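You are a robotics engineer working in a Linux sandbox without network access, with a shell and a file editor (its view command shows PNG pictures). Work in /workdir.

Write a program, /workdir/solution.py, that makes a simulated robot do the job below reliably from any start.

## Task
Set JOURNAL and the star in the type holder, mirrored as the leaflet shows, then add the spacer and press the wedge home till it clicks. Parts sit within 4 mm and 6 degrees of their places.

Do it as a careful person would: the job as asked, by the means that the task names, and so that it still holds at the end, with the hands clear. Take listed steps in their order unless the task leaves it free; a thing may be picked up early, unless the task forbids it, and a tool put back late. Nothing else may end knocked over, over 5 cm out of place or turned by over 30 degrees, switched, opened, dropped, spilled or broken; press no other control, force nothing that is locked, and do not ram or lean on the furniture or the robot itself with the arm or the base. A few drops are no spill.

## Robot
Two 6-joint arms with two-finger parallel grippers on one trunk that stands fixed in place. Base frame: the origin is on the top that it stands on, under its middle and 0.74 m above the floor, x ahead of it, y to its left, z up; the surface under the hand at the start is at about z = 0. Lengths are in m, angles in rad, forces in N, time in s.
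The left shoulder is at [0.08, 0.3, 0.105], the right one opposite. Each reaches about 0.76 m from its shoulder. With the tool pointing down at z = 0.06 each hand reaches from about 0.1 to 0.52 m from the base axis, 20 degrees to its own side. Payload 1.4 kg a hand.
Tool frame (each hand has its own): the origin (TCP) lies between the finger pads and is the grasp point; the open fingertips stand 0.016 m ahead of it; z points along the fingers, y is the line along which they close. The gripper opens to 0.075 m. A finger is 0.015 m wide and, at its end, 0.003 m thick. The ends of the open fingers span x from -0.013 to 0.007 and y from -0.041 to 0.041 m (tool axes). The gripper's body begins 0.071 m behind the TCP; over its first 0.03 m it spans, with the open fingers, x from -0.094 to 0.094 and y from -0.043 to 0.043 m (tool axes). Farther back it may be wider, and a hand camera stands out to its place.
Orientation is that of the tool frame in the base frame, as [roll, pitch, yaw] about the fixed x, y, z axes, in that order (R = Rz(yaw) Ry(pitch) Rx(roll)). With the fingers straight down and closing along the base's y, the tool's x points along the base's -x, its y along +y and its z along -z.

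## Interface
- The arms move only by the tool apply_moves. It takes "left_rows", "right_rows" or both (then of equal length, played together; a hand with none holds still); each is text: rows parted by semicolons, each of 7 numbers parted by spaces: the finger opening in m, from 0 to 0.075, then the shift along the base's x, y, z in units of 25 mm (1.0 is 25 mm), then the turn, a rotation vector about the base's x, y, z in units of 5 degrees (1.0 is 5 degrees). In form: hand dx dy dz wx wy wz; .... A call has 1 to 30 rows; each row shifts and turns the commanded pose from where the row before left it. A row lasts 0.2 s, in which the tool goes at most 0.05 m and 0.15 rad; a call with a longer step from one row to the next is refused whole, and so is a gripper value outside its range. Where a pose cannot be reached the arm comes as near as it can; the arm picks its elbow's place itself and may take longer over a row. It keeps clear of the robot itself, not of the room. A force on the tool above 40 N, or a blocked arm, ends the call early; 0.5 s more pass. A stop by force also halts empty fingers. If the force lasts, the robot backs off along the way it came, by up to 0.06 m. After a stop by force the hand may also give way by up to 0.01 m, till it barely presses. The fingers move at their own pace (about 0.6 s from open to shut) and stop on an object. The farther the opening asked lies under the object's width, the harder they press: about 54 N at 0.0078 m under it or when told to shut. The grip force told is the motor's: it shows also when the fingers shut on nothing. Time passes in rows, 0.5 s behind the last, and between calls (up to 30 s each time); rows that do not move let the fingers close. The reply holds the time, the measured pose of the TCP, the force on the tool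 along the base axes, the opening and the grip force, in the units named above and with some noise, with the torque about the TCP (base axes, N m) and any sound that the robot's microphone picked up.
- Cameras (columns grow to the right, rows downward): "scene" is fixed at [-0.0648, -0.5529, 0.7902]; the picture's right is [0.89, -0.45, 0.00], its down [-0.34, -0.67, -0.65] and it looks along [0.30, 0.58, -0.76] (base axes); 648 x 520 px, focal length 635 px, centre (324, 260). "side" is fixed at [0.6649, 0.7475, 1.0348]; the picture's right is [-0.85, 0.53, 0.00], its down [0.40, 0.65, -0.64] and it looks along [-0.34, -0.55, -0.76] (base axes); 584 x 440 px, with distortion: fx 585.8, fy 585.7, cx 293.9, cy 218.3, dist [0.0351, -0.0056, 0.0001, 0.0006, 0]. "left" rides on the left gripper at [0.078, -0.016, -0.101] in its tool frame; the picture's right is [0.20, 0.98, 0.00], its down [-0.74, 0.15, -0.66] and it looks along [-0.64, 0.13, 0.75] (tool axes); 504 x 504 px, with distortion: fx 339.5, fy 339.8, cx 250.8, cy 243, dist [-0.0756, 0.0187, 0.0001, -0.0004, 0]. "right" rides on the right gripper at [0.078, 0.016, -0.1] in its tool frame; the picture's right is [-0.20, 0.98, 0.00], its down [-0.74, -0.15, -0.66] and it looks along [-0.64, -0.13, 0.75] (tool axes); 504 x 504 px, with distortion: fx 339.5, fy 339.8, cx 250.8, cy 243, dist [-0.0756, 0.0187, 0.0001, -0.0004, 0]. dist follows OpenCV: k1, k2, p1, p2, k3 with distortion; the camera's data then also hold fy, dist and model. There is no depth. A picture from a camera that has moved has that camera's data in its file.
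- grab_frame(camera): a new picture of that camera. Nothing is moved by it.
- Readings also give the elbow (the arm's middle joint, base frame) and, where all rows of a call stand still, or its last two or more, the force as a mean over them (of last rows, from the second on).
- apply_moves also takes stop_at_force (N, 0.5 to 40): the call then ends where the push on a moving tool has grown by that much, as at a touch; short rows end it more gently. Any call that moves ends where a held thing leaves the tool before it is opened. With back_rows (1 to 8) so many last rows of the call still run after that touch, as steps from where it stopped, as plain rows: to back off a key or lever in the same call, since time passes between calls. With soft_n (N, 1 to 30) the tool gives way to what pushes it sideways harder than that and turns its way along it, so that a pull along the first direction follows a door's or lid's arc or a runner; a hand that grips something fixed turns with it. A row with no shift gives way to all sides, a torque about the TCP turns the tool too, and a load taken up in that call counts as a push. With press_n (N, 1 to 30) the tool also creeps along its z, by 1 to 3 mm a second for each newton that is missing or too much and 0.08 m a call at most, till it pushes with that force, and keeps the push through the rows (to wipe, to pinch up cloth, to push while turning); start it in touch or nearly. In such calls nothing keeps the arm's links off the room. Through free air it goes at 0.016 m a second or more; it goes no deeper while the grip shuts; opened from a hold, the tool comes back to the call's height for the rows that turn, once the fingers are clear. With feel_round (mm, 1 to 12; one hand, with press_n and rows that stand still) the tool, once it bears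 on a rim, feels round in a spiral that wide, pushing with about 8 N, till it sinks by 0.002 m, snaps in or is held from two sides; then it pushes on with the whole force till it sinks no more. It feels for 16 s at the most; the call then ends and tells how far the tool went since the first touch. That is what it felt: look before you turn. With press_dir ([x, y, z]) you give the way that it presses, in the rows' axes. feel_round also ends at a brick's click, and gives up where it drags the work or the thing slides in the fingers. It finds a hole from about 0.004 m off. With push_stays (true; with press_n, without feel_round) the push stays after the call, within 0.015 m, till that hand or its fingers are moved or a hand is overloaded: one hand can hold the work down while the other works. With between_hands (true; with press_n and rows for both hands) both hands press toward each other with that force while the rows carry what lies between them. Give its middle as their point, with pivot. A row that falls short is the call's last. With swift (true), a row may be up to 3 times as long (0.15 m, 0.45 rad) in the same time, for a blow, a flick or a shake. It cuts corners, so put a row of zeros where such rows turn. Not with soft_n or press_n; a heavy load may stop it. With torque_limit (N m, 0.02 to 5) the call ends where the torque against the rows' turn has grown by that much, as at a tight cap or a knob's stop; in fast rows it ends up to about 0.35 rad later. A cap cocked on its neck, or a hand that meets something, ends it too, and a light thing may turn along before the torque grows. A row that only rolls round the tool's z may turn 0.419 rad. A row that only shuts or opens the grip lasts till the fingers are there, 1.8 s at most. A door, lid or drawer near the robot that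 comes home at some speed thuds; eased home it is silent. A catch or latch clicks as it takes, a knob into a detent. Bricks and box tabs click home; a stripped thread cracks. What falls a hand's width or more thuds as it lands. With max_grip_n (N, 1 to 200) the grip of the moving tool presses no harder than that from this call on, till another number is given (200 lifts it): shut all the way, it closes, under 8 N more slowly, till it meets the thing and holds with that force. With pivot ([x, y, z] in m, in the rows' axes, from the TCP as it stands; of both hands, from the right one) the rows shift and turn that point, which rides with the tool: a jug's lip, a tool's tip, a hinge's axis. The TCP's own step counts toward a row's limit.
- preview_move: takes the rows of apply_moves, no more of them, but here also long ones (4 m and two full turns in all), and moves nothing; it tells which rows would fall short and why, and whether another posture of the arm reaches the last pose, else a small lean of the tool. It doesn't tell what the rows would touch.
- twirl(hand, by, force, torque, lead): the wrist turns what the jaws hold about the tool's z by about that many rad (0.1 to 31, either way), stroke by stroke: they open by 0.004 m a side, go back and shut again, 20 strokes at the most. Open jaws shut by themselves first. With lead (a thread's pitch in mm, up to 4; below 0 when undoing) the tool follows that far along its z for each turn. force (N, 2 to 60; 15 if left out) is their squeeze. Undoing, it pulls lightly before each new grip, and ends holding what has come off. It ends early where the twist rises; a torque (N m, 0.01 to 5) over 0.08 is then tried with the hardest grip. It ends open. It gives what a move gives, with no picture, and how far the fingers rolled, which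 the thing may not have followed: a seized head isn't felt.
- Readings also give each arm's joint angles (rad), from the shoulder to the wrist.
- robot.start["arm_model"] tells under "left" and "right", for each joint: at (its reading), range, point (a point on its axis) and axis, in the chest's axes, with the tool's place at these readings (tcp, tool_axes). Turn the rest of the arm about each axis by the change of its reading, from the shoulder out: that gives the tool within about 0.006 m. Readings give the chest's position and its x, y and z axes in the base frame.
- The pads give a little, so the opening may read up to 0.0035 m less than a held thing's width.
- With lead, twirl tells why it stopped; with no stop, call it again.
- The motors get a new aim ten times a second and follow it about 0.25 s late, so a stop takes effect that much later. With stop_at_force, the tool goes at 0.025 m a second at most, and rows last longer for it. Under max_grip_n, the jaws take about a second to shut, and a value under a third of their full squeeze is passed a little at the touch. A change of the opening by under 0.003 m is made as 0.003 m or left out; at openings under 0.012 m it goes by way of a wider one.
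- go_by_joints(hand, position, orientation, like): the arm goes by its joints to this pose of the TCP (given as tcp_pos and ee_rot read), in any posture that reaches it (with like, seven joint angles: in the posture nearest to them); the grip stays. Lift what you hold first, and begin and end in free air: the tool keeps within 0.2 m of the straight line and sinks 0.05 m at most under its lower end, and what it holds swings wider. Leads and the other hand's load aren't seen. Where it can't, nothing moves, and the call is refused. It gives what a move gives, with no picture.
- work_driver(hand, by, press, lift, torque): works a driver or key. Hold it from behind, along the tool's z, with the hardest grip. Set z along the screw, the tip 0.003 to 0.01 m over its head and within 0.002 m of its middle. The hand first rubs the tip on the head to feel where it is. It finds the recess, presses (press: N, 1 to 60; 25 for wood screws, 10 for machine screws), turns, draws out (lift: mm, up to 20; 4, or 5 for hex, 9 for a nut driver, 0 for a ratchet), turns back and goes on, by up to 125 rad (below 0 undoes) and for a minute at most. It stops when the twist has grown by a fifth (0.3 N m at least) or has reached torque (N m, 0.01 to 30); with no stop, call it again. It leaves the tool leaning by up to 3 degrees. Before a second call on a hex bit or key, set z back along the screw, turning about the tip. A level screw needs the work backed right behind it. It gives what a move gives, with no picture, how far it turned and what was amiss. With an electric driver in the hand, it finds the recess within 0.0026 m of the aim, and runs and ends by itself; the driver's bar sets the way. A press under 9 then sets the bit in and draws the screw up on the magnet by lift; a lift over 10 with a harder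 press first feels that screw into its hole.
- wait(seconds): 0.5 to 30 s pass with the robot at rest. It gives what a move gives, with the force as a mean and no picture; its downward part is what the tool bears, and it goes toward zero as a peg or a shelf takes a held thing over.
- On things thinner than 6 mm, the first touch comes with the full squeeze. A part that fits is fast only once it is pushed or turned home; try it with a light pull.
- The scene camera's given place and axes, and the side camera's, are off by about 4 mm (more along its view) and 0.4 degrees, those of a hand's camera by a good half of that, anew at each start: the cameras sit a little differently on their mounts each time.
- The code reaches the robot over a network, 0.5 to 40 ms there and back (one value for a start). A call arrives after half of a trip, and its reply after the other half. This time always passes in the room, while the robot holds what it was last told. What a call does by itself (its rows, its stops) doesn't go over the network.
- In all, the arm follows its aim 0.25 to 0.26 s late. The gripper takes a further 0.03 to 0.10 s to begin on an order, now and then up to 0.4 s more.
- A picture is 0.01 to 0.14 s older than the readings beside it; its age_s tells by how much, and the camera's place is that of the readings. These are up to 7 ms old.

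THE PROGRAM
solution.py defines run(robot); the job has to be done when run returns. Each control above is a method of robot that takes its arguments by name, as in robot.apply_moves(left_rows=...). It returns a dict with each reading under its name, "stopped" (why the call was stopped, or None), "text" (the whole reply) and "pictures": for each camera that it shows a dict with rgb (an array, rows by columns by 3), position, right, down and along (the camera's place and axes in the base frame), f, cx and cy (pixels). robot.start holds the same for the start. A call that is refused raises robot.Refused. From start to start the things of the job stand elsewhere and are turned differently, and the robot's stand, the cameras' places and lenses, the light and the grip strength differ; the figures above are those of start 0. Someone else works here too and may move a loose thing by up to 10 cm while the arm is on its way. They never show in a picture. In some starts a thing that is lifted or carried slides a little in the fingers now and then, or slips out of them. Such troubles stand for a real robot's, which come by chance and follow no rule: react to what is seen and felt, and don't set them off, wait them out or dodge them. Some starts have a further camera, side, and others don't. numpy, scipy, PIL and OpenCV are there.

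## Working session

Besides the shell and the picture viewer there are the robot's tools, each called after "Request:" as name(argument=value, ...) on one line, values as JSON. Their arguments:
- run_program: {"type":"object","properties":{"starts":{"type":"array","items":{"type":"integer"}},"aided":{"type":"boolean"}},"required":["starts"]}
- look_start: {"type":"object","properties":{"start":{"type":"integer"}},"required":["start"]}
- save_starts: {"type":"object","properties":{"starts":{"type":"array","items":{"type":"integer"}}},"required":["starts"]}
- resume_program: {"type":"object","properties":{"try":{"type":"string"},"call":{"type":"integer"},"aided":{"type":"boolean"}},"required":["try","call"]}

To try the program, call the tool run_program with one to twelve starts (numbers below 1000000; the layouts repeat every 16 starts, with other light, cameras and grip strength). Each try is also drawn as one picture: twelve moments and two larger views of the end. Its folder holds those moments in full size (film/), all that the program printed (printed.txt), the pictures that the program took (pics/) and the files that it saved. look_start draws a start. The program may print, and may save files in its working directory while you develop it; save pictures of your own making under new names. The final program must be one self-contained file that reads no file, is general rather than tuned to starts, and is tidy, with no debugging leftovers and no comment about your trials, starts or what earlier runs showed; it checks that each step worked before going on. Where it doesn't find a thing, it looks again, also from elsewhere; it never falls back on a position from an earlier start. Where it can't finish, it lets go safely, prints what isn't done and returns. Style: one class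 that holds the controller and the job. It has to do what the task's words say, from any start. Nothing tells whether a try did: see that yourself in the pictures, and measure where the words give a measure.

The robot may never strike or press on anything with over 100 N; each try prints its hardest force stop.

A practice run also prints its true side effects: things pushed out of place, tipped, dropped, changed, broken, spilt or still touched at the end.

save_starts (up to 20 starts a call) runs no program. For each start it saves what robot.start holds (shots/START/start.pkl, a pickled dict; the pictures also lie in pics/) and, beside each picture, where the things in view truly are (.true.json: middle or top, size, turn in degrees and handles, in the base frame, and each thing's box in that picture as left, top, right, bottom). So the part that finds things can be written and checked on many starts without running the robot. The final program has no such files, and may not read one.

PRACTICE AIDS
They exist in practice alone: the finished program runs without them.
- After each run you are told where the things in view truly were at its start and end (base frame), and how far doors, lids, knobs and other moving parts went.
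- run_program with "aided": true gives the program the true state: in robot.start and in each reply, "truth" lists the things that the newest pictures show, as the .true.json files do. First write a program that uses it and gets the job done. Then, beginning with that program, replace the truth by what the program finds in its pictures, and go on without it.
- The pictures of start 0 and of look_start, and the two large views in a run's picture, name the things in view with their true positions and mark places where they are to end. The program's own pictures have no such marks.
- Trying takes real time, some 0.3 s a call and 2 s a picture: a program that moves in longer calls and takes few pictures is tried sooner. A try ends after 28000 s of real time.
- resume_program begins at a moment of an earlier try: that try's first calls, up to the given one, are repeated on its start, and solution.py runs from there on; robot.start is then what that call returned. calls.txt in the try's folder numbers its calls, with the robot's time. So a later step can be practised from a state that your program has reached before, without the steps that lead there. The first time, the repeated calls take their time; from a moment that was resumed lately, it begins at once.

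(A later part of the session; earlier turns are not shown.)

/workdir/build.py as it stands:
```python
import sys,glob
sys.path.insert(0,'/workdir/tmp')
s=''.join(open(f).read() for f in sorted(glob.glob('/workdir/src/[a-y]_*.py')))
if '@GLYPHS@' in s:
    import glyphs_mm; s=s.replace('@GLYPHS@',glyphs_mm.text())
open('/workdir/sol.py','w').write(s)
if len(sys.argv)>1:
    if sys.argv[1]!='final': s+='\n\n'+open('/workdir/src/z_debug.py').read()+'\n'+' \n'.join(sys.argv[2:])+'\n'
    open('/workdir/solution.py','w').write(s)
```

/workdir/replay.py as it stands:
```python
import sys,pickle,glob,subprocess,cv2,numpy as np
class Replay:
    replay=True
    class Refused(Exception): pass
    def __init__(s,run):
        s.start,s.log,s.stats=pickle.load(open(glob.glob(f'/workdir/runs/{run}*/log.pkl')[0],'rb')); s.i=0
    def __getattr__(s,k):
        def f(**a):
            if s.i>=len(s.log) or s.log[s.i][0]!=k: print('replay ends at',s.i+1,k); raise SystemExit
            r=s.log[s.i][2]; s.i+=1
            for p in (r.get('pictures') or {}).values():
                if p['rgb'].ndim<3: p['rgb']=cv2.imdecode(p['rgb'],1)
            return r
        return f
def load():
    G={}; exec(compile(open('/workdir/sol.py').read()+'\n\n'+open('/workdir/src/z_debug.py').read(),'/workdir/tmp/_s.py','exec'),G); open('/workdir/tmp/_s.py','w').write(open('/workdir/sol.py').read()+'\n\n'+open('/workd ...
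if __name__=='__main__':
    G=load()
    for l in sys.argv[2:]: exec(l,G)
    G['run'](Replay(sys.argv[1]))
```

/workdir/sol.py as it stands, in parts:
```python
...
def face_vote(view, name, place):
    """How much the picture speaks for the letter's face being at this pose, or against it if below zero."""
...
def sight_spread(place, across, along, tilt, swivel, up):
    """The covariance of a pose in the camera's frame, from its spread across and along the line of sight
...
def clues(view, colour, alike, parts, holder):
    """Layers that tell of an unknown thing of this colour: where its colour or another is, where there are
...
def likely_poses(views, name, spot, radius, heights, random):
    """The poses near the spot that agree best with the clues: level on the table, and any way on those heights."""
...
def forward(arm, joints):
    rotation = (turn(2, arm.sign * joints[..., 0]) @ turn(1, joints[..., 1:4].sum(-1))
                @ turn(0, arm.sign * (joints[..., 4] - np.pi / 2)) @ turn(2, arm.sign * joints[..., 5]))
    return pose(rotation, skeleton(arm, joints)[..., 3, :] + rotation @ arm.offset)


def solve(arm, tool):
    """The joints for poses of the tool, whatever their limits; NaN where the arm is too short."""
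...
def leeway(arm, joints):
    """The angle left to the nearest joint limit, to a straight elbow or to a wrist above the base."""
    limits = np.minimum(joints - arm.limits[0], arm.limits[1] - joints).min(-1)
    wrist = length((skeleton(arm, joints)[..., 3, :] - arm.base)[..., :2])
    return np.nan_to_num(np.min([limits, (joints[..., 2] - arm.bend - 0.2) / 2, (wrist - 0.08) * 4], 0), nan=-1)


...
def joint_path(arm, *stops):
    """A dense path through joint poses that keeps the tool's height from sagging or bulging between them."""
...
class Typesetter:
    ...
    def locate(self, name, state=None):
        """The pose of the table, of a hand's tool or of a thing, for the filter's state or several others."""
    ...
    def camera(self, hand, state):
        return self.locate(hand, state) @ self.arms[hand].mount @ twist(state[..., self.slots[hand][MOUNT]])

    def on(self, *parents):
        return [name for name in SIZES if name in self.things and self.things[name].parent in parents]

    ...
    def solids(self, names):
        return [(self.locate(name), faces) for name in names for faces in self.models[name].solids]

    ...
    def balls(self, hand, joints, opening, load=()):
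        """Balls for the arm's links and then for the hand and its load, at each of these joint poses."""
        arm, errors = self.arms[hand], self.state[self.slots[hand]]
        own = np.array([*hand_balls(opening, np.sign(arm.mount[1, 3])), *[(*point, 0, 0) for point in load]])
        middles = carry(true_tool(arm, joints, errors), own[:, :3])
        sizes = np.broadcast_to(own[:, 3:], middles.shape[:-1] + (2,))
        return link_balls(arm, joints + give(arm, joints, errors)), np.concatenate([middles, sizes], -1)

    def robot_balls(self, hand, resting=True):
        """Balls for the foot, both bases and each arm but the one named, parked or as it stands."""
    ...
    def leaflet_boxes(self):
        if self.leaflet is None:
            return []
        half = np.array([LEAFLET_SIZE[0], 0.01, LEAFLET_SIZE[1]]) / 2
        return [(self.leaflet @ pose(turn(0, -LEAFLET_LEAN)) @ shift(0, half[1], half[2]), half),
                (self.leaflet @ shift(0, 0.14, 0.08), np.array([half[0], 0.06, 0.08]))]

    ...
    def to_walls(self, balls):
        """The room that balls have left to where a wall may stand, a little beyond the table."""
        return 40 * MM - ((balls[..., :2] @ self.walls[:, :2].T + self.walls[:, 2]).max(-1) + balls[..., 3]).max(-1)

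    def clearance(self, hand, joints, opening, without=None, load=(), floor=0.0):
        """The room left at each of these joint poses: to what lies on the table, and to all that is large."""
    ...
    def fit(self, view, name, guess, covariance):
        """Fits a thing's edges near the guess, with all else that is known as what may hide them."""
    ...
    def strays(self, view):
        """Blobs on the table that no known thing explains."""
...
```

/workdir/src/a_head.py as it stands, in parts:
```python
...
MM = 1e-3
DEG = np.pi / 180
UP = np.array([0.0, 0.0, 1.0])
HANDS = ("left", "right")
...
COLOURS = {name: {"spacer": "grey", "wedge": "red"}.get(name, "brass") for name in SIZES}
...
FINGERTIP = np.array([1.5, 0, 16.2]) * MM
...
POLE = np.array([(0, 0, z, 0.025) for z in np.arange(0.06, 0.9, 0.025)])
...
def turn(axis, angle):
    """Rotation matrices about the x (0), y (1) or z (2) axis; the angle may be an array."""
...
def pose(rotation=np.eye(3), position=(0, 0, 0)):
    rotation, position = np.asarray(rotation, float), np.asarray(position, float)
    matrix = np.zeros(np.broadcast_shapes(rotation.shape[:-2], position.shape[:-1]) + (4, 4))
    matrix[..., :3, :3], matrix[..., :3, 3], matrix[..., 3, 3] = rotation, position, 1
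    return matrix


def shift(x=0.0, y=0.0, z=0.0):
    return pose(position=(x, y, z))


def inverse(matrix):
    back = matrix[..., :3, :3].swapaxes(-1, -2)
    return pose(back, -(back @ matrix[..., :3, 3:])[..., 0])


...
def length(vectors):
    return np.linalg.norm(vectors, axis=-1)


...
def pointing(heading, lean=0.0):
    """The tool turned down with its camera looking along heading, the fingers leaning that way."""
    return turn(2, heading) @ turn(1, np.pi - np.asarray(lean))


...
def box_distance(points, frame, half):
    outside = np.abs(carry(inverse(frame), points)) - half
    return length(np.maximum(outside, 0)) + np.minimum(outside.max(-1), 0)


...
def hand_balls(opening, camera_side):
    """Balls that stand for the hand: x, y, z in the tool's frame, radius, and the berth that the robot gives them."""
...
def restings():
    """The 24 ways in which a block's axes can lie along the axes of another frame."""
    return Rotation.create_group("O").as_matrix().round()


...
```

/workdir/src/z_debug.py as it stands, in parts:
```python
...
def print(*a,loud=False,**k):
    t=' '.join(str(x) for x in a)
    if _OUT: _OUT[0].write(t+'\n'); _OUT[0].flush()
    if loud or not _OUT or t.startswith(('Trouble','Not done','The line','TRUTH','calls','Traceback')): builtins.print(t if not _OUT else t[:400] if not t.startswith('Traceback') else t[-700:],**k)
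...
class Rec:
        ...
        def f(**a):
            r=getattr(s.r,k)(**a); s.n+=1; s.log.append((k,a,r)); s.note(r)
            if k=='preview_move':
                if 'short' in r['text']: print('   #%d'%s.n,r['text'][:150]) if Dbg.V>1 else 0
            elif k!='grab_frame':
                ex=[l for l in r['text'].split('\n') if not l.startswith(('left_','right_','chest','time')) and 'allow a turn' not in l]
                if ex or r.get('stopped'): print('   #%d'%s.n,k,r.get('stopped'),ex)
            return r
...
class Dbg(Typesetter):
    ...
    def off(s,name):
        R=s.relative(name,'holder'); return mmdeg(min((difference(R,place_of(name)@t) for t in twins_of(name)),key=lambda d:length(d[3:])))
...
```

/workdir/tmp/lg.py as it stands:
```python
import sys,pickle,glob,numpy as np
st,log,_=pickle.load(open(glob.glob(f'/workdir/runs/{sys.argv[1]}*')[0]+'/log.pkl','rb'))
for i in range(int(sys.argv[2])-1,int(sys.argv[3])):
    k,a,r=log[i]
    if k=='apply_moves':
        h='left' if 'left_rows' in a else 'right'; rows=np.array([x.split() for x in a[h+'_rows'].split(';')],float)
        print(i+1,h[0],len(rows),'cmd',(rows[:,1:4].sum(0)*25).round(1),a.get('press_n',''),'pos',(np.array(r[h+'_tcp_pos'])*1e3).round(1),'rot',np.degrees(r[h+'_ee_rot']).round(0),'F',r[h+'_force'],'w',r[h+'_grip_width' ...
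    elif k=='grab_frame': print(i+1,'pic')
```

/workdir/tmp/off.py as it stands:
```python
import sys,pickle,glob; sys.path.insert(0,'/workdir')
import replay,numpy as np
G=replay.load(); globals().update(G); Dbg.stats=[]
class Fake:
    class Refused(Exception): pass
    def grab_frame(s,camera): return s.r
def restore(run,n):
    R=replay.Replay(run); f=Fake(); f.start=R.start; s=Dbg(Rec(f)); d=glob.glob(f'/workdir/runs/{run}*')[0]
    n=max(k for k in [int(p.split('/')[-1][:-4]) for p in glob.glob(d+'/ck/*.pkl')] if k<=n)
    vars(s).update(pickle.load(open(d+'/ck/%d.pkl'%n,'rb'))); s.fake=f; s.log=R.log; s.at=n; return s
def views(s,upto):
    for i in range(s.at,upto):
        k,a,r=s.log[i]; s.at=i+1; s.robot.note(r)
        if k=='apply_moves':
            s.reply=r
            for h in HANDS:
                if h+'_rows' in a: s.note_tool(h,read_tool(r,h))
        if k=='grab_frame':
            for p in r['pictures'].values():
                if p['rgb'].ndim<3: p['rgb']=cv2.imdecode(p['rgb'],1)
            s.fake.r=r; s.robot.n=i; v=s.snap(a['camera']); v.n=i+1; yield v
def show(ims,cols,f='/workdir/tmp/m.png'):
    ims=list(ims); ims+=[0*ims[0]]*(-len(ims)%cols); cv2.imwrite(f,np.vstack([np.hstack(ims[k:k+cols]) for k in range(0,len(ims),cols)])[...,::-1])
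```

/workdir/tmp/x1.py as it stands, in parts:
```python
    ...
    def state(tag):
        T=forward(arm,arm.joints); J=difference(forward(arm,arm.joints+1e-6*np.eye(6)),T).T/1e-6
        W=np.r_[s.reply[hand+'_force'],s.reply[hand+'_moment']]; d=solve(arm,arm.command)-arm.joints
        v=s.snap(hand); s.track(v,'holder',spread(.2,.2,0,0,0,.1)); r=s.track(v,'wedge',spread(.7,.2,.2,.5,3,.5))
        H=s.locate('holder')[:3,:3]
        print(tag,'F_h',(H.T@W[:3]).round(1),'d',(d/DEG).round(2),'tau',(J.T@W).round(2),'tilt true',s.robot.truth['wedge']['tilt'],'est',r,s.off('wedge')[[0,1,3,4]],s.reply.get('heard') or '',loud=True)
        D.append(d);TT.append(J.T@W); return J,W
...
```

```bash
cd /workdir && python3 build.py && cat > tmp/r9.py <<'EOF'
exec(open('/workdir/tmp/off.py').read())
def parts(s,hand,joints,opening):
    links,own=s.balls(hand,joints,opening); moving,fixed=np.concatenate([links[:,4:],own],1),s.robot_balls(hand); fixed=fixed[fixed[:,3]>0]
    to_fixed=(cdist(moving[...,:3].reshape(-1,3),fixed[:,:3])-fixed[:,3]).min(1).reshape(len(joints),-1)
    up=(length(own[:,:,None,:3]-links[:,None,:5,:3])-links[:,None,:5,3]).min(2)
    w=dict(fixed=to_fixed-moving[...,3:].sum(-1)+6*MM,upper=up-own[...,3:].sum(-1)+6*MM,wall=s.to_walls(moving)[:,None],pole=length(moving[..., :2]) - POLE[0, 3] - moving[..., 3] - 2 * MM)
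    for i,b in enumerate(s.leaflet_boxes()): w['leaf%d'%i]=box_distance(moving[...,:3],*b)-moving[...,3]-5*MM
    return {k:(round(v.min()*1e3),)+tuple(int(x) for x in np.unravel_index(v.argmin(),v.shape)) for k,v in w.items()}
if __name__=='__main__':
  for n in (59,73,89):
    s=restore('023_start9',n)
    for h,a in s.arms.items(): print(n,h,a.aim.round(2),a.parked.round(2),a.barred.round(2), parts(s,h,a.aim[None],.075))
  print(s.arms['left'].limits, s.table_edges.round(2), s.walls.round(2))
  s=restore('023_start9',89); a=s.arms['left']; goal=a.barred[-1]
  p=joint_path(a,a.aim,goal); print(len(p)); print(s.clearance('left',p,.075,floor=.03).round(3)*1e3); print(parts(s,'left',p,.075)); print(leeway(a,p))
  print(forward(a,p)[::4,:3,3])
EOF
python3 tmp/r9.py; python3 tmp/v.py 023_start9 30 38 59 s=500 c=3
```

```text
59 left [ 2.37  0.43  1.52  1.43  1.78 -0.73] [-1.22 -0.34  1.95  1.26  1.57  0.  ] [[9. 9. 9. 9. 9. 9.]] {'fixed': (40, 0, 10), 'upper': (109, 0, 84), 'wall': (241, 0, 0), 'pole': (34, 0, 94), 'leaf0': (463, 0, 10), 'leaf1': (501, 0, 94)}
59 right [-1.22 -0.33  1.96  1.27  1.58 -0.01] [-1.23 -0.33  1.95  1.27  1.57 -0.01] [[9. 9. 9. 9. 9. 9.]] {'fixed': (94, 0, 0), 'upper': (55, 0, 84), 'wall': (96, 0, 0), 'pole': (156, 0, 1), 'leaf0': (380, 0, 0), 'leaf1': (382, 0, 0)}Traceback (most recent call last):
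  File "/workdir/tmp/r9.py", line 12, in <module>
    for h,a in s.arms.items(): print(n,h,a.aim.round(2),a.parked.round(2),a.barred.round(2), parts(s,h,a.aim[None],.075))
                                                        ^^^^^^^^^^^^^^
AttributeError: 'NoneType' object has no attribute 'round'
```

View /workdir/tmp/m.png

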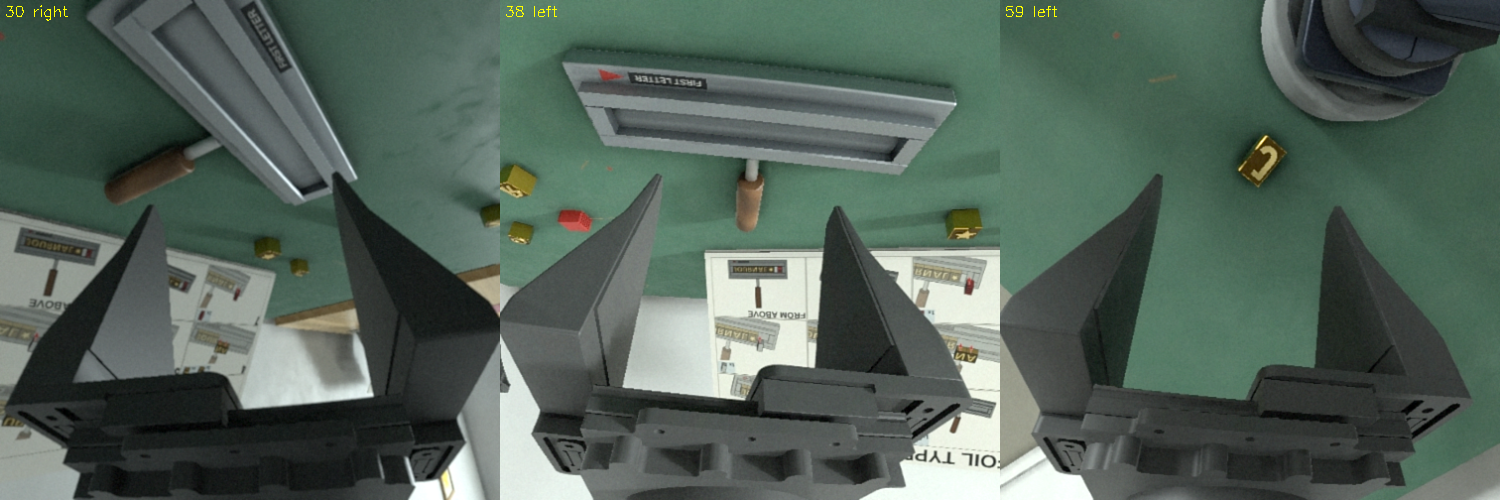

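```bash
cd /workdir && sed -i 's/a.parked.round(2),/a.parked,/' tmp/r9.py && python3 tmp/r9.py
```

```text
59 left [ 2.37  0.43  1.52  1.43  1.78 -0.73] [-1.22 -0.34  1.95  1.26  1.57  0.  ] [[9. 9. 9. 9. 9. 9.]] {'fixed': (40, 0, 10), 'upper': (109, 0, 84), 'wall': (241, 0, 0), 'pole': (34, 0, 94), 'leaf0': (463, 0, 10), 'leaf1': (501, 0, 94)}
59 right [-1.22 -0.33  1.96  1.27  1.58 -0.01] [-1.23 -0.33  1.95  1.27  1.57 -0.01] [[9. 9. 9. 9. 9. 9.]] {'fixed': (94, 0, 0), 'upper': (55, 0, 84), 'wall': (96, 0, 0), 'pole': (156, 0, 1), 'leaf0': (380, 0, 0), 'leaf1': (382, 0, 0)}
73 left [ 1.43  0.24  1.79  0.61  0.98 -0.8 ] None [[ 9.    9.    9.    9.    9.    9.  ]
 [ 1.27  0.61  1.11  1.35  1.48 -0.82]
 [ 1.4   0.64  1.1   1.42  1.67 -1.21]
 [ 1.41  0.53  1.27  1.31  1.68 -1.46]
 [ 1.41  0.43  1.42  1.22  1.68 -1.73]
 [-0.17 -0.34  1.95  1.27  1.57  0.  ]
 [ 1.28  0.58  1.15  1.35  1.48 -1.07]] {'fixed': (30, 0, 70), 'upper': (231, 0, 84), 'wall': (342, 0, 0), 'pole': (36, 0, 75), 'leaf0': (226, 0, 94), 'leaf1': (279, 0, 94)}
73 right [-1.22 -0.33  1.96  1.27  1.58 -0.01] [-1.23 -0.33  1.95  1.27  1.57 -0.01] [[9. 9. 9. 9. 9. 9.]] {'fixed': (89, 0, 0), 'upper': (56, 0, 84), 'wall': (96, 0, 0), 'pole': (156, 0, 1), 'leaf0': (380, 0, 0), 'leaf1': (382, 0, 0)}
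89 left [ 1.43  0.24  1.79  0.61  0.98 -0.8 ] None [[ 9.    9.    9.    9.    9.    9.  ]
 [ 1.27  0.61  1.11  1.35  1.48 -0.82]
 [ 1.4   0.64  1.1   1.42  1.67 -1.21]
 [ 1.41  0.53  1.27  1.31  1.68 -1.46]
 [ 1.41  0.43  1.42  1.22  1.68 -1.73]
 [-0.17 -0.34  1.95  1.27  1.57  0.  ]
 [ 1.28  0.58  1.15  1.35  1.48 -1.07]
 [ 2.44  0.24  1.86  1.15  1.89 -1.17]] {'fixed': (30, 0, 70), 'upper': (231, 0, 84), 'wall': (342, 0, 0), 'pole': (36, 0, 75), 'leaf0': (226, 0, 94), 'leaf1': (279, 0, 94)}
89 right [-1.22 -0.33  1.96  1.27  1.58 -0.01] [-1.23 -0.33  1.95  1.27  1.57 -0.01] [[9. 9. 9. 9. 9. 9.]] {'fixed': (89, 0, 0), 'upper': (56, 0, 84), 'wall': (96, 0, 0), 'pole': (156, 0, 1), 'leaf0': (380, 0, 0), 'leaf1': (382, 0, 0)}
[[-2.58 -1.54  0.03 -1.54  0.03 -2.06]
 [ 3.02  2.06  3.05  1.54  3.11  2.06]] [[-0.    1.   -0.69]
 [-0.71 -0.7  -0.37]
 [ 0.66 -0.75 -0.62]
 [-1.    0.   -0.43]
 [-0.71  0.71 -0.27]
 [ 1.   -0.   -0.93]
 [ 0.27  0.96 -0.78]
 [ 0.   -1.   -0.66]
 [-0.32 -0.95 -0.57]
 [ 0.71 -0.71 -0.62]
 [ 0.7  -0.71 -0.61]
 [ 0.14  0.99 -0.73]
 [ 0.2   0.98 -0.75]
 [ 0.89  0.45 -0.99]
 [ 0.97  0.24 -0.94]
 [ 0.98  0.21 -0.93]
 [ 0.98  0.22 -0.93]] [[-0.71 -0.7  -0.37]
 [ 0.66 -0.75 -0.62]
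 [ 1.   -0.   -0.93]
 [ 0.27  0.96 -0.78]
 [ 0.   -1.   -0.66]
 [-0.32 -0.95 -0.57]
 [ 0.71 -0.71 -0.62]
 [ 0.7  -0.71 -0.61]
 [ 0.14  0.99 -0.73]
 [ 0.2   0.98 -0.75]
 [ 0.89  0.45 -0.99]
 [ 0.97  0.24 -0.94]
 [ 0.98  0.21 -0.93]
 [ 0.98  0.22 -0.93]]
27
[[ 30.  29.  29.  28.  27.  27.  26.  26.  26.  25.  25.  25.  25.  25.  25.  25.  26.  26.  25.  25.  25.  26.  26.  26.  26.  26.  27.]
 [ 30.  22.  15.   5.  -6. -16. -26. -34. -40. -43. -39. -32. -23. -23. -27. -36. -41. -32. -23. -17. -21. -19. -17.  -9.   1.  11.  22.]]
{'fixed': (-15, 9, 60), 'upper': (159, 26, 76), 'wall': (273, 15, 0), 'pole': (-43, 9, 6), 'leaf0': (226, 0, 94), 'leaf1': (279, 0, 94)}
[0.68 0.67 0.67 0.66 0.66 0.66 0.65 0.65 0.65 0.64 0.62 0.59 0.57 0.55 0.53 0.51 0.49 0.48 0.46 0.45 0.44 0.43 0.42 0.41 0.4  0.4  0.39]
[[ 0.05 -0.12  0.09]
 [ 0.01 -0.09  0.09]
 [-0.02 -0.07  0.08]
 [-0.05 -0.04  0.08]
 [-0.06 -0.01  0.08]
 [-0.08  0.01  0.08]
 [-0.09  0.04  0.08]]
```

```bash
cd /workdir && grep -v "held\|in hand" runs/023_start10/v.txt | cut -c1-200 | head -70; ls runs/023_start10/ck; python3 tmp/v.py 023_start10 3 s=500 c=3 >/dev/null 2>&1; ls runs/023_start10
```

```text
#38 t49 survey done; outward [70, 70] vs truth [-14.   4. -12.] -2 tilt 0/0 | vs truth [  -6.    4. -133.] -1 tilt 0/0
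#38 t49 -- end survey the table from 0
#38 t49  examine brass [0.451, 0.524]
#41 t53  identify [0.324, 0.435] L vs truth [-23.  11.  -1.] -2 tilt 0/0
#41 t53  identify [0.438, 0.533] star vs truth [-19.   7.  -0.] -1 tilt 0/0
#41 t53  examine brass [0.552, 0.31]
#44 t55  identify [0.541, 0.317] N vs truth [-14.   5.  -1.] -1 tilt 0/0
#44 t55  examine brass [0.644, 0.229]
#47 t59   track holder None None
#47 t59  identify [0.62, 0.231] A vs truth [-14.   7.  -1.] -1 tilt 0/0
#47 t59  examine brass [0.747, 0.345]
#50 t62  identify [0.724, 0.353] U vs truth [-14.   8.  -1.] -0 tilt 0/0
#50 t62  examine brass [0.279, 0.218]
#53 t65  identify [0.26, 0.225] R vs truth [-16.   7.  -0.] -1 tilt 0/0
#53 t65  examine brass [0.197, 0.018]
#56 t68  identify [0.18, 0.019] O vs truth [-12.   2.  -0.] -0 tilt 0/0
#56 t68  examine brass [0.098, 0.072]
#59 t70  identify [0.08, 0.074] J vs truth [-14.   2.  -0.] -1 tilt 0/0
#59 t70 -- end find J from 38
#59 t70  examine red [0.107, 0.141]
#65 t75   decide False [('wedge', 0.8, 0.75), ('wedge', 0.8, 0.75), ('wedge', 0.74, 0.74), ('wedge', 0.74, 0.74)] 
#71 t91   decide False [('wedge', 0.72, 0.72), ('wedge', 0.65, 0.65), ('wedge', 0.65, 0.6), ('wedge', 0.65, 0.6)] 
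#74 t95   decide True [('wedge', 0.67, 0.62), ('wedge', 0.63, 0.58), ('wedge', 0.62, 0.57), ('wedge', 0.62, 0.57)] ('vs truth [-14.   4.   0.] 140 tilt 90/90', 'table')
#74 t95 -- end find wedge from 59
#74 t95  examine grey [0.244, 0.221]
#80 t109  examine grey [0.214, -0.105]
#88 t124   decide True [('spacer', 0.51, 0.51), ('spacer', 0.37, 0.32)] ('vs truth [-8.  5.  9.] -164 tilt 144/0', 'table')
#88 t124 -- end find spacer from 74
#92 t124 plan J left holder lean -23 -> -22  tip [2.7 0.  3.8] camside 0.9  3.0s 4
#123 t158 SET J [-0. -0.  0.  0.  0.  0.]
#123 t158 -- end set J from 88
#127 t158 plan O left holder lean 0 -> -0  tip [0. 0. 1.] camside 1.0  2.4s 4
#155 t185 SET O [ 0.7  0.  -0.   0.   0.   0. ]
#155 t185 -- end set O from 123
#155 t185 plan U NONE
Trouble (set U): no grasp brings it to the holder
#155 t185 -- end set U from 155
#155 t185  examine brass [0.736, 0.351]
#158 t190  identify [0.727, 0.349] U vs truth [-13.   6.  -1.] 0 tilt 0/0
#158 t190 -- end find U from 155
#158 t190 plan U NONE
Trouble (set U): no grasp brings it to the holder
#158 t190 -- end set U from 158
#158 t190  examine brass [0.737, 0.353]
#161 t193  identify [0.727, 0.349] U vs truth [-13.   5.  -1.] 0 tilt 0/0
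#161 t193 -- end find U from 158
#161 t193 plan U NONE
Trouble (set U): no grasp brings it to the holder
#161 t193 -- end set U from 161
#161 t193  examine brass [0.737, 0.352]
#164 t197  identify [0.729, 0.349] U vs truth [-12.   6.  -0.] 0 tilt 0/0
#164 t197 -- end find U from 161
#164 t197 plan U NONE
Trouble (set U): no grasp brings it to the holder
#164 t197 -- end set U from 164
#164 t197  examine brass [0.738, 0.353]
#167 t201  identify [0.728, 0.349] U vs truth [-12.   5.  -0.] 0 tilt 0/0
#167 t201 -- end find U from 164
#167 t201 plan U NONE
Trouble (set U): no grasp brings it to the holder
#167 t201 -- end set U from 167
#167 t201  examine brass [0.738, 0.352]
#170 t204  identify [0.73, 0.349] U vs truth [-11.   5.  -0.] 0 tilt 0/0
#170 t204 -- end find U from 167
#170 t204 plan U NONE
Trouble (set U): no grasp brings it to the holder
#170 t204 -- end set U from 170
#170 t204  examine brass [0.739, 0.352]
#173 t208  identify [0.729, 0.348] U vs truth [-12.   5.  -1.] 0 tilt 0/0
#173 t208 -- end find U from 170
0.pkl
123.pkl
155.pkl
158.pkl
161.pkl
164.pkl
167.pkl
170.pkl
173.pkl
176.pkl
179.pkl
182.pkl
185.pkl
187.pkl
189.pkl
38.pkl
59.pkl
74.pkl
88.pkl
calls.txt
ck
film
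film.png
log.pkl
pics
printed.txt
solution.py
start.pkl
v.txt
```

```bash
cd /workdir && cat > tmp/r10.py <<'EOF'
exec(open('/workdir/tmp/off.py').read())
s=restore('023_start10',155); a=s.arms['left']; P=s.locate('U'); print(P.round(3), a.lengths, a.offset, a.shoulder, a.bend,a.limits, s.state[s.slots['left']][:12]/DEG)
outline=hand_balls(.04,np.sign(a.mount[1,3]))
for roll in (0,180):
  for lean in range(30,91,6):
    R=pointing(0,lean*DEG)@turn(2,roll*DEG)
    T=pose(R,[[r,0.3,0.012] for r in np.arange(.4,.9,.002)])@shift(*-FINGERTIP)
    j=solve(a,T); lw=leeway(a,j)
    room=(T[0,2,:3]@outline[:,:3].T-outline[:,3])+T[0,2,3]
    mx=lambda m:(T[lw>m]@shift(*FINGERTIP))[:,0,3].max()-.06 if (lw>m).any() else 0
    print(roll,lean,'max r',[round(mx(m),3) for m in (-.09,0,.04)],'room',round(room.min()*1e3),outline[room.argmin()]*1e3, j[lw>0][-1].round(2) if (lw>0).any() else '')
print(length((P[:3,3]-a.base)[:2]))
EOF
python3 tmp/r10.py; ls shots 2>/dev/null | head -30
```

```text
0
1
10
11
12
13
15
2
3
4
5
6
7
8
9Traceback (most recent call last):
  File "/workdir/tmp/r10.py", line 2, in <module>
    s=restore('023_start10',155); a=s.arms['left']; P=s.locate('U'); print(P.round(3), a.lengths, a.offset, a.shoulder, a.bend,a.limits, s.state[s.slots['left']][:12]/DEG)
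                                                      ~~~~~~~~^^^^^
  File "/workdir/tmp/_s.py", line 822, in locate
    thing = self.things[name]
            ~~~~~~~~~~~^^^^^^
KeyError: 'U'
```

Request:
look_start(start=10)

```text
time: 0.0
left_tcp_pos: [0.1876, 0.6288, 0.1042]
left_ee_rot: [3.126, -0.002, -3.138]
left_force: [-0.8, 0.4, 0.0]
left_moment: [0.03, -0.01, -0.01]
left_grip_width: 0.075
left_finger_force: 0.1
left_joint angles: [-1.086, 0.37, 0.0, 1.468, 1.29, 1.58, -1.082]
left_elbow: [0.114, 0.4021, 0.3514]
right_tcp_pos: [0.306, -0.2972, 0.1237]
right_ee_rot: [3.138, -0.024, 3.14]
right_force: [0.2, 0.7, -0.4]
right_moment: [0.02, 0.0, 0.03]
right_grip_width: 0.075
right_finger_force: 0.1
right_joint angles: [0.009, 0.091, 0.0, 1.742, 1.335, 1.567, 0.01]
right_elbow: [0.1041, -0.2999, 0.368]
chest position: [0.0002, -0.0002, 0.1051]
chest axes: [[1.0, 0.0, 0.0], [0.0, 1.0, 0.0], [0.0, 0.0, 1.0]]
pictures: runs/024_start10/pics/000_scene.png, runs/024_start10/pics/000_right.png, runs/024_start10/pics/000_left.png, runs/024_start10/pics/000_side.png
```

```bash
cd /workdir && sed -i "s/'023_start10',155/'023_start10',123/" tmp/r10.py && python3 tmp/r10.py
```

```text
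[[ 0.58 -0.81 -0.    0.74]
 [ 0.81  0.58 -0.    0.35]
 [ 0.    0.    1.    0.01]
 [ 0.    0.    0.    1.  ]] [0.26 0.25 0.07] [ 0.04 -0.    0.17] [ 0.02 -0.    0.11] 0.24029408130831342 [[-2.58 -1.54  0.03 -1.54  0.03 -2.06]
 [ 3.02  2.06  3.05  1.54  3.11  2.06]] [ 0.6   0.16 -0.19  3.5   2.16  0.11  0.    0.03  0.1   0.92  0.9   0.  ]
0 30 max r [0.602, 0.598, 0.596] room 9 [ 7.  20.  16.2  0.  15. ] [-0.    1.15  0.49  0.98  1.57 -0.  ]
0 36 max r [0.63, 0.626, 0.624] room 9 [ 7.  20.  16.2  0.  15. ] [-0.    1.16  0.5   0.85  1.57 -0.  ]
0 42 max r [0.656, 0.654, 0.652] room 8 [ 7.  20.  16.2  0.  15. ] [-0.    1.2   0.48  0.73  1.57 -0.  ]
0 48 max r [0.684, 0.68, 0.678] room 8 [ 7.  20.  16.2  0.  15. ] [-0.    1.23  0.49  0.59  1.57 -0.  ]
0 54 max r [0.708, 0.704, 0.702] room 4 [  84.  -16. -110.   15.    3.] [-0.    1.26  0.5   0.44  1.57 -0.  ]
0 60 max r [0.73, 0.726, 0.724] room -11 [  84.  -16. -110.   15.    3.] [-0.    1.3   0.49  0.3   1.57 -0.  ]
0 66 max r [0.748, 0.746, 0.744] room -27 [  84.  -16. -110.   15.    3.] [-0.    1.36  0.47  0.17  1.57 -0.  ]
0 72 max r [0.764, 0.762, 0.76] room -43 [ 100.   -34.  -109.5    0.     3. ] [-0.    1.4   0.47  0.02  1.57 -0.  ]
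0 78 max r [0.776, 0.774, 0.772] room -58 [ 100.   -34.  -109.5    0.     3. ] [-0.    1.45  0.48 -0.14  1.57 -0.  ]
0 84 max r [0.786, 0.782, 0.78] room -73 [ 100.   -34.  -109.5    0.     3. ] [-0.    1.49  0.49 -0.31  1.57 -0.  ]
0 90 max r [0.79, 0.786, 0.784] room -87 [ 100.   -34.  -109.5    0.     3. ] [-0.    1.53  0.5  -0.47  1.57  0.  ]
180 30 max r [0, 0, 0] room 9 [ -4.  -20.   16.2   0.   15. ] 
180 36 max r [0, 0, 0] room 9 [ -4.  -20.   16.2   0.   15. ] 
180 42 max r [0, 0, 0] room 6 [-94. -30. -62.   0.  28.] 
180 48 max r [0, 0, 0] room -7 [-94. -30. -62.   0.  28.] 
180 54 max r [0, 0, 0] room -19 [-94. -30. -62.   0.  28.] 
180 60 max r [0, 0, 0] room -32 [-94. -30. -62.   0.  28.] 
180 66 max r [0, 0, 0] room -43 [-94. -30. -62.   0.  28.] 
180 72 max r [0, 0, 0] room -55 [-94. -30. -62.   0.  28.] 
180 78 max r [0, 0, 0] room -65 [-94. -30. -62.   0.  28.] 
180 84 max r [0, 0, 0] room -75 [-94. -30. -62.   0.  28.] 
180 90 max r [0, 0, 0] room -84 [-79. -30. -76.  16.  28.] 
0.6776109043368234
```

View /workdir/runs/024_start10/pics/000_side.png

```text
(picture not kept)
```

```bash
cd /workdir && grep -v "held" runs/023_start11/v.txt | cut -c1-200 | tail -62 | head -42; python3 tmp/lg.py 023_start11 802 830
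```

```text
#617 t716 -- end set U from 540
#617 t716  examine brass [0.33, -0.13]
#620 t718   track holder None None
#620 t718  identify [0.33, -0.129] None 
#623 t721  identify [0.325, -0.128] None 
#623 t721   decide False [('U', 0.82, 0.77), ('U', 0.82, 0.77), ('U', 0.78, 0.73), ('U', 0.78, 0.73)] 
#626 t727  identify [0.33, -0.121] None 
#626 t727   decide False [('U', 0.79, 0.74), ('U', 0.79, 0.74), ('U', 0.74, 0.74), ('U', 0.74, 0.74)] 
#631 t740   track holder None None
#631 t740  identify [0.329, -0.122] None 
#631 t740   decide False [('U', 0.72, 0.67), ('U', 0.71, 0.71), ('U', 0.71, 0.71), ('U', 0.64, 0.59)] 
#634 t746   track holder None None
#634 t746  identify [0.322, -0.126] None 
#634 t746   decide True [('U', 0.79, 0.63), ('U', 0.71, 0.71), ('U', 0.71, 0.66), ('U', 0.71, 0.66)] ('vs truth [6. 5. 3.] -13 tilt 88/90', 'table')
#634 t746 -- end find U from 617
#637 t752 -- end check J from 634
#648 t752 plan U right holder lean 51 -> -38  tip [-3.  0.  4.] camside 0.8  7.2s 11
#668 t775   in hand U [-0.6  0.1  2.1  0.4  0.6  0.6] w 0.0243 43.3
#671 t777   in hand U [-0.6  0.1  2.3  0.4  1.1  0.7] w 0.0243 42.5
#675 t781 SET U [ 0.1 -0.  -0.   0.   0.   0. ]
#675 t781 -- end set U from 637
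#679 t781 plan R right holder lean -0 -> -0  tip [0. 0. 1.] camside 1.0  1.2s 4
#707 t806 SET R [0.4 0.  0.  0.  0.  0. ]
#707 t806 -- end set R from 675
#782 t806 plan N left table lean 0 -> -0  tip [ 0.  4. -1.] camside 0.4 [0.15 0.02] 19.1s 75
#802 t840 -- end set N from 707
#813 t840 plan N right holder lean 30 -> 30  tip [2.2 0.  4.2] camside -0.9  2.5s 11
#818 t851   track N False (0.38, 1.0, 265)
Trouble (set N): the right arm can't reach the pose
#818 t851 -- end set N from 802
#822 t851 plan N right holder lean 30 -> 30  tip [2.2 0.  4.2] camside -0.9  1.7s 4
Trouble (set N): the right arm can't reach the pose
#825 t853 -- end set N from 818
#829 t853 plan N right holder lean 30 -> 30  tip [2.2 0.  4.2] camside -0.9  1.6s 4
Trouble (set N): the right arm can't reach the pose
#832 t855 -- end set N from 825
#836 t855 plan N right holder lean 30 -> 30  tip [2.2 0.  4.2] camside -0.9  1.6s 4
Trouble (set N): the right arm can't reach the pose
#839 t857 -- end set N from 832
#843 t857 plan N right holder lean 30 -> 30  tip [2.2 0.  4.2] camside -0.9  1.6s 4
Trouble (set N): the right arm can't reach the pose
#846 t860 -- end set N from 839
802 pic
815 l 13 cmd [112.4 311.   89. ]  pos [254.4 336.6 158.8] rot [ 179.   14. -170.] F [0.1, -0.5, 0.7] w 0.075 
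817 r 30 cmd [ 33.2 490.9 -81.2]  pos [159.8   2.3  80.2] rot [179.  28. -60.] F [0.0, -0.6, -0.6] w 0.0427 
818 pic
824 r 3 cmd [-4.6 14.4  2.4]  pos [153.1  17.4  82.3] rot [179.  28. -60.] F [-0.2, 0.0, -0.2] w 0.0427 
825 pic
```

```bash
cd /workdir && grep -v "held" runs/023_start6/v.txt | cut -c1-220 | sed -n 20,90p
```

```text
#197 t242   decide False [('A', 0.49, 0.44), ('A', 0.49, 0.44), ('A', 0.49, 0.44), ('A', 0.46, 0.41)] 
#200 t247   decide False [('A', 0.39, 0.34), ('A', 0.38, 0.33), ('A', 0.38, 0.33), ('A', 0.38, 0.33)] 
#203 t254   decide False [('A', 0.38, 0.33), ('A', 0.38, 0.33), ('A', 0.37, 0.32), ('A', 0.35, 0.3)] 
#209 t271   decide False [('A', 0.39, 0.34), ('A', 0.38, 0.33), ('A', 0.38, 0.33), ('A', 0.37, 0.32)] 
#209 t271  examine brass [0.145, -0.044]
#221 t286  identify [0.113, 0.118] A vs truth [-3. -5. -1.] -1 tilt 0/0
#221 t286 -- end find J from 139
#233 t298  examine red [0.313, -0.235]
#236 t302   track holder None None
#239 t306   decide True [('wedge', 0.91, 0.86), ('wedge', 0.91, 0.86), ('wedge', 0.86, 0.86), ('wedge', 0.86, 0.86)] ('vs truth [-11.  -9.   0.] -145 tilt 90/90', 'table')
#239 t306 -- end find wedge from 221
#239 t306  examine grey [0.368, 0.297]
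#244 t317  examine grey [0.478, -0.426]
#252 t327   decide True [('spacer', 0.89, 0.84), ('spacer', 0.84, 0.84)] ('vs truth [-15. -14.  -1.] 179 tilt 180/0', 'table')
#252 t327 -- end find spacer from 239
#256 t327 plan J right holder lean -15 -> -15  tip [3.2 0.  3.5] camside 1.0  2.8s 4
#285 t356 SET J [0.4 0.  0.  0.  0.  0. ]
#285 t356 -- end set J from 252
#289 t356 plan O right holder lean -7 -> -8  tip [-0.3  0.   2.5] camside 1.0  3.5s 4
#319 t386 SET O [ 0.8  0.  -0.   0.   0.   0. ]
#319 t386 -- end set O from 285
#326 t386 plan U right holder lean 8 -> 8  tip [-4.3  0.   2. ] camside -1.0  4.5s 7
#343 t405   track O None None
#360 t419 SET U [-0.7 -0.   0.   0.   0.   0. ]
#360 t419 -- end set U from 319
#364 t419 plan R right holder lean 0 -> -0  tip [-4.  0.  1.] camside 1.0  2.4s 4
Trouble (set R): it slipped out
#379 t443 -- end set R from 360
#379 t443  examine brass [0.231, -0.067]
#397 t463  examine brass [0.293, -0.151]
#400 t467  identify [0.28, -0.171] None 
#403 t472  identify [0.283, -0.177] None 
#403 t472   decide False [('R', 0.77, 0.72), ('R', 0.77, 0.72), ('R', 0.72, 0.72), ('R', 0.71, 0.66)] 
#410 t488   track holder None (0.6, 0.09, 65)
#410 t488  identify [0.288, -0.156] None 
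#410 t488   track R False (0.49, 1.0, 151)
#410 t488   decide True [('R', 0.71, 0.66), ('R', 0.65, 0.65), ('R', 0.6, 0.55), ('R', 0.57, 0.53)] ('vs truth [-11.  -9.   2.] 5 tilt 180/90', 'table')
#410 t488 -- end find R from 379
#413 t493 -- end check J from 410
#463 t493 plan R right table lean -37 -> 52  tip [0.6 0.  0.8] camside -0.0 [0.39 0.17] 23.6s 50
#478 t523   in hand R [-0.9  0.3 -0.5  0.6 -3.1  0.2] w 0.0248 52.1
#488 t538 -- end set R from 413
#488 t538  examine brass [0.391, 0.174]
#493 t548  identify [0.388, 0.179] None 
#496 t553  identify [0.391, 0.182] None 
#496 t553   decide False [('R', 0.69, 0.64), ('R', 0.67, 0.62), ('R', 0.64, 0.64), ('R', 0.62, 0.62)] 
#502 t567  identify [0.392, 0.165] None 
#502 t567   decide False [('R', 0.7, 0.65), ('R', 0.68, 0.63), ('R', 0.67, 0.67), ('R', 0.65, 0.65)] 
#507 t580  identify [0.384, 0.183] None 
#507 t580   decide False [('R', 0.67, 0.62), ('R', 0.66, 0.61), ('R', 0.62, 0.62), ('R', 0.61, 0.61)] 
#510 t588  identify [0.391, 0.18] None 
#510 t588   track R False (0.54, 1.0, 125)
#510 t588   decide True [('R', 0.67, 0.62), ('R', 0.66, 0.61), ('R', 0.61, 0.61), ('R', 0.61, 0.61)] ('vs truth [-4. -9. -1.] -4 tilt 180/180', 'table')
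#510 t588 -- end find R from 488
#526 t588 plan R left table lean 52 -> -38  tip [-0.8  0.   0.6] camside -0.1 [0.39 0.29] 16.8s 16
#530 t606   track R False (0.47, 1.0, 155)
#530 t606   track R False (0.52, 1.0, 153)
Trouble (set R): it isn't where it was
#530 t606 -- end set R from 510
#530 t606  examine brass [0.391, 0.179]
#533 t609  identify [0.392, 0.181] None 
#536 t614  identify [0.388, 0.179] None 
#536 t614   decide False [('R', 0.65, 0.6), ('R', 0.65, 0.6), ('R', 0.61, 0.61), ('R', 0.61, 0.61)] 
#539 t619  identify [0.393, 0.169] None 
#539 t619   decide False [('R', 0.67, 0.62), ('R', 0.67, 0.62), ('R', 0.62, 0.62), ('R', 0.62, 0.62)] 
#542 t626  identify [0.384, 0.183] None 
#542 t626   decide False [('R', 0.64, 0.59), ('R', 0.63, 0.58), ('R', 0.59, 0.59), ('R', 0.58, 0.58)] 
#545 t630  identify [0.389, 0.19] None 
#545 t630   track R False (0.53, 1.0, 154)
#545 t630   decide True [('R', 0.63, 0.58), ('R', 0.63, 0.58), ('R', 0.59, 0.59), ('R', 0.58, 0.58)] ('vs truth [-4. -9. -0.] -5 tilt 180/180', 'table')
#545 t630 -- end find R from 530
```

```bash
cd /workdir && grep -v "held" runs/023_start6/v.txt | cut -c1-220 | sed -n 1,20p; python3 tmp/v.py 023_start6 400 403 410 493 496 502 507 510 530 533 s=380 c=5 crop=150,60,370,280
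```

```text
#139 t172 survey done; outward [70, 70] vs truth [ -6.  -3. -12.] -3 tilt 0/0 | vs truth [  -5.    4. -133.] -0 tilt 0/0
#139 t172 -- end survey the table from 0
#139 t172  examine brass [0.315, 0.24]
#145 t184  identify [0.309, 0.232] L vs truth [-9. -3. -1.] -3 tilt 0/0
#145 t184  identify [0.276, 0.174] N vs truth [-10.  -1.  -1.] -4 tilt 0/0
#145 t184  examine brass [0.33, -0.333]
#150 t191  identify [0.318, -0.356] O vs truth [-11.  -8.  -1.] 176 tilt 0/0
#150 t191  examine brass [0.346, -0.405]
#153 t193  identify [0.333, -0.428] R vs truth [-13.  -9.  -1.] -3 tilt 0/0
#153 t193  examine brass [0.233, -0.433]
#156 t194  identify [0.218, -0.457] J vs truth [-15.  -8.  -1.] -4 tilt 0/0
#156 t194  examine brass [0.295, 0.184]
#161 t200  examine brass [0.306, 0.043]
#164 t202  identify [0.315, 0.029] U vs truth [ -7. -10.  -1.] -2 tilt 0/0
#176 t214  examine brass [0.236, -0.433]
#179 t216  examine brass [0.352, -0.402]
#182 t218  examine brass [0.282, -0.052]
#188 t226  identify [0.198, 0.055] star vs truth [-5. -5. -1.] -2 tilt 0/0
#188 t226  examine brass [0.214, -0.047]
#197 t242   decide False [('A', 0.49, 0.44), ('A', 0.49, 0.44), ('A', 0.49, 0.44), ('A', 0.46, 0.41)] 
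```

View /workdir/tmp/m.png

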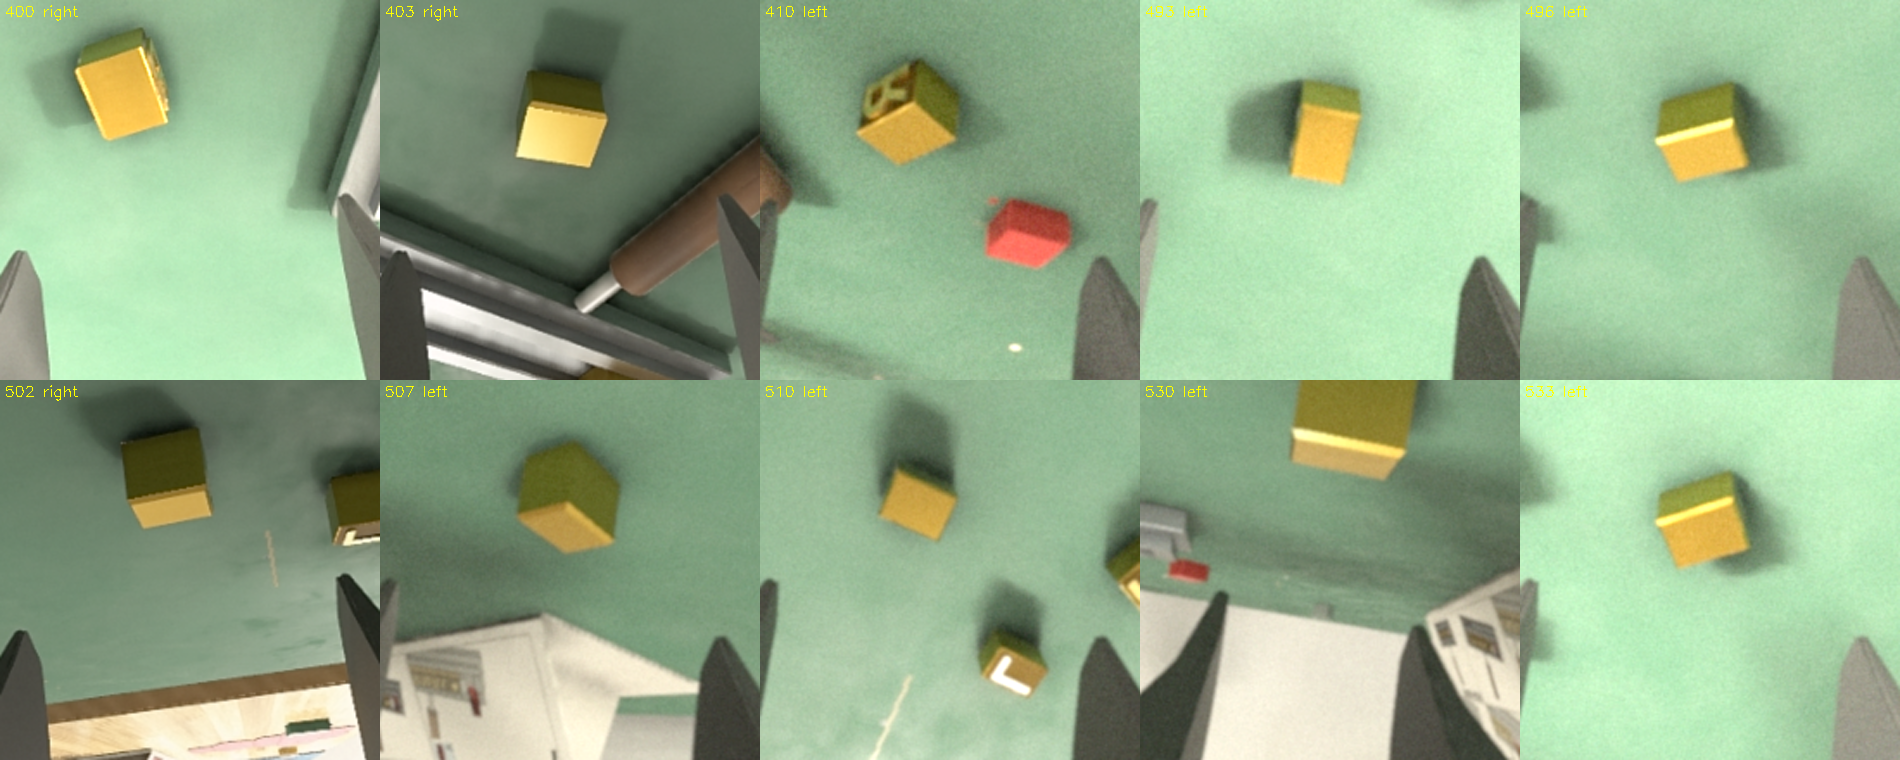

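```bash
cd /workdir && cat > tmp/r6.py <<'EOF'
exec(open('/workdir/tmp/off.py').read())
def prep(s,v,colour):
    alike=[n for n in s.things if COLOURS.get(n,'grey')==colour]
    v.clues=clues(v,colour,s.solids(alike),s.solids(s.on('table','holder',*HANDS)),s.solids(['holder']))
def table(s,vs,name,spot):
    half=s.models[name].half; ims=[]
    for sc,block in likely_poses(vs,name,spot,.02,[0,.008],s.random):
        print('block',round(sc),block[:3,3].round(4)*1e3,block[2,:3].round(2))
        rows=[]
        for r in restings():
            if np.abs(np.abs(r)@half-half).max()>2.6*MM: continue
            place=block@pose(r); out=[]
            for v in vs:
                g=inverse(v.camera)@place; f=s.fit(v,name,g,sight_spread(g,2*MM,.02,5*DEG,0,UP))
                out.append((f.score,face_vote(v,name,v.camera@f.pose)))
            out=np.array(out); rows.append((out[:,0].mean()+out[:,1].sum()/2,place[2,:3].round(1),place[:2,2].round(1),out.T.round(2).tolist()))
        for r in sorted(rows,key=lambda r:-r[0])[:6]: print('  %.2f'%r[0],*r[1:])
if __name__=='__main__':
  s=restore('023_start6',379); vs=[v for v in views(s,410) if v.n>=400]
  for v in vs: prep(s,v,'brass')
  print(s.robot.truth['R'])
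  for v in vs: print(v.hand,[(b.spot*1e3).round() for b in s.strays(v) if b.colour=='brass'])
  table(s,vs,'R',np.array([.285,-.165,.016]))
EOF
python3 tmp/r6.py
```

```text
{'name': 'brass letter', 'centre': [0.292, -0.162, 0.009], 'size': [0.019, 0.025, 0.023], 'yaw': 107.0, 'tilt': 90, 'foot_top_z': [0.0, 0.019]}
right [array([ 280., -171.,   16.])]
right [array([ 283., -176.,   16.])]
left [array([ 288., -156.,   16.])]
block 651 [ 281.4 -170.9    9.3] [1. 0. 0.]
  0.67 [ 0.  0. -1.] [0. 0.] [[0.67, 0.78, 0.56], [0.0, 0.0, 0.0]]
  0.58 [ 0.  0. -1.] [0. 0.] [[0.66, 0.78, 0.3], [0.0, 0.0, 0.0]]
  0.52 [1. 0. 0.] [-0.4  0.9] [[0.55, 0.69, 0.36], [0.0, 0.0, -0.03]]
  0.45 [-1.  0.  0.] [-0.4  0.9] [[0.57, 0.75, 0.19], [0.0, 0.0, -0.12]]
  0.39 [1. 0. 0.] [ 0.4 -0.9] [[0.64, 0.47, 0.53], [0.0, -0.31, 0.0]]
  0.34 [1. 0. 0.] [-0.9 -0.4] [[0.4, 0.46, 0.37], [-0.15, 0.0, 0.0]]
block 647 [ 281.  -170.7    9.3] [1. 0. 0.]
  0.66 [ 0.  0. -1.] [0. 0.] [[0.67, 0.78, 0.54], [0.0, 0.0, 0.0]]
  0.60 [-1.  0.  0.] [-0.4  0.9] [[0.57, 0.75, 0.22], [0.0, 0.0, 0.17]]
  0.57 [ 0.  0. -1.] [0. 0.] [[0.66, 0.78, 0.27], [0.0, 0.0, 0.0]]
  0.53 [1. 0. 0.] [-0.4  0.9] [[0.56, 0.69, 0.38], [0.0, 0.0, -0.03]]
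  0.39 [1. 0. 0.] [ 0.4 -0.9] [[0.64, 0.47, 0.53], [0.0, -0.31, 0.0]]
  0.34 [1. 0. 0.] [-0.9 -0.4] [[0.4, 0.47, 0.37], [-0.15, 0.0, 0.0]]
```

```bash
cd /workdir && cat > tmp/pv.py <<'EOF'
import sys,pickle,glob,re,collections
for run in sys.argv[1:]:
    st,log,_=pickle.load(open(glob.glob(f'/workdir/runs/{run}*')[0]+'/log.pkl','rb'))
    c=collections.Counter(); k0=0
    for i,(k,a,r) in enumerate(log):
        if k=='preview_move':
            rows=(a.get('left_rows') or a.get('right_rows')).count(';')+1
            c[(rows>1,'short' in r['text'])]+=1
            if rows>1 and 'short' in r['text'] and k0<14: k0+=1; print(i+1,rows,r['text'][:330].replace('\n',' '))
    print(run,c)
EOF
python3 tmp/pv.py 023_start6 023_start11
```

```text
023_start6 Counter({(True, False): 168, (False, False): 139, (False, True): 27})
023_start11 Counter({(False, False): 248, (True, False): 142, (False, True): 41})
```

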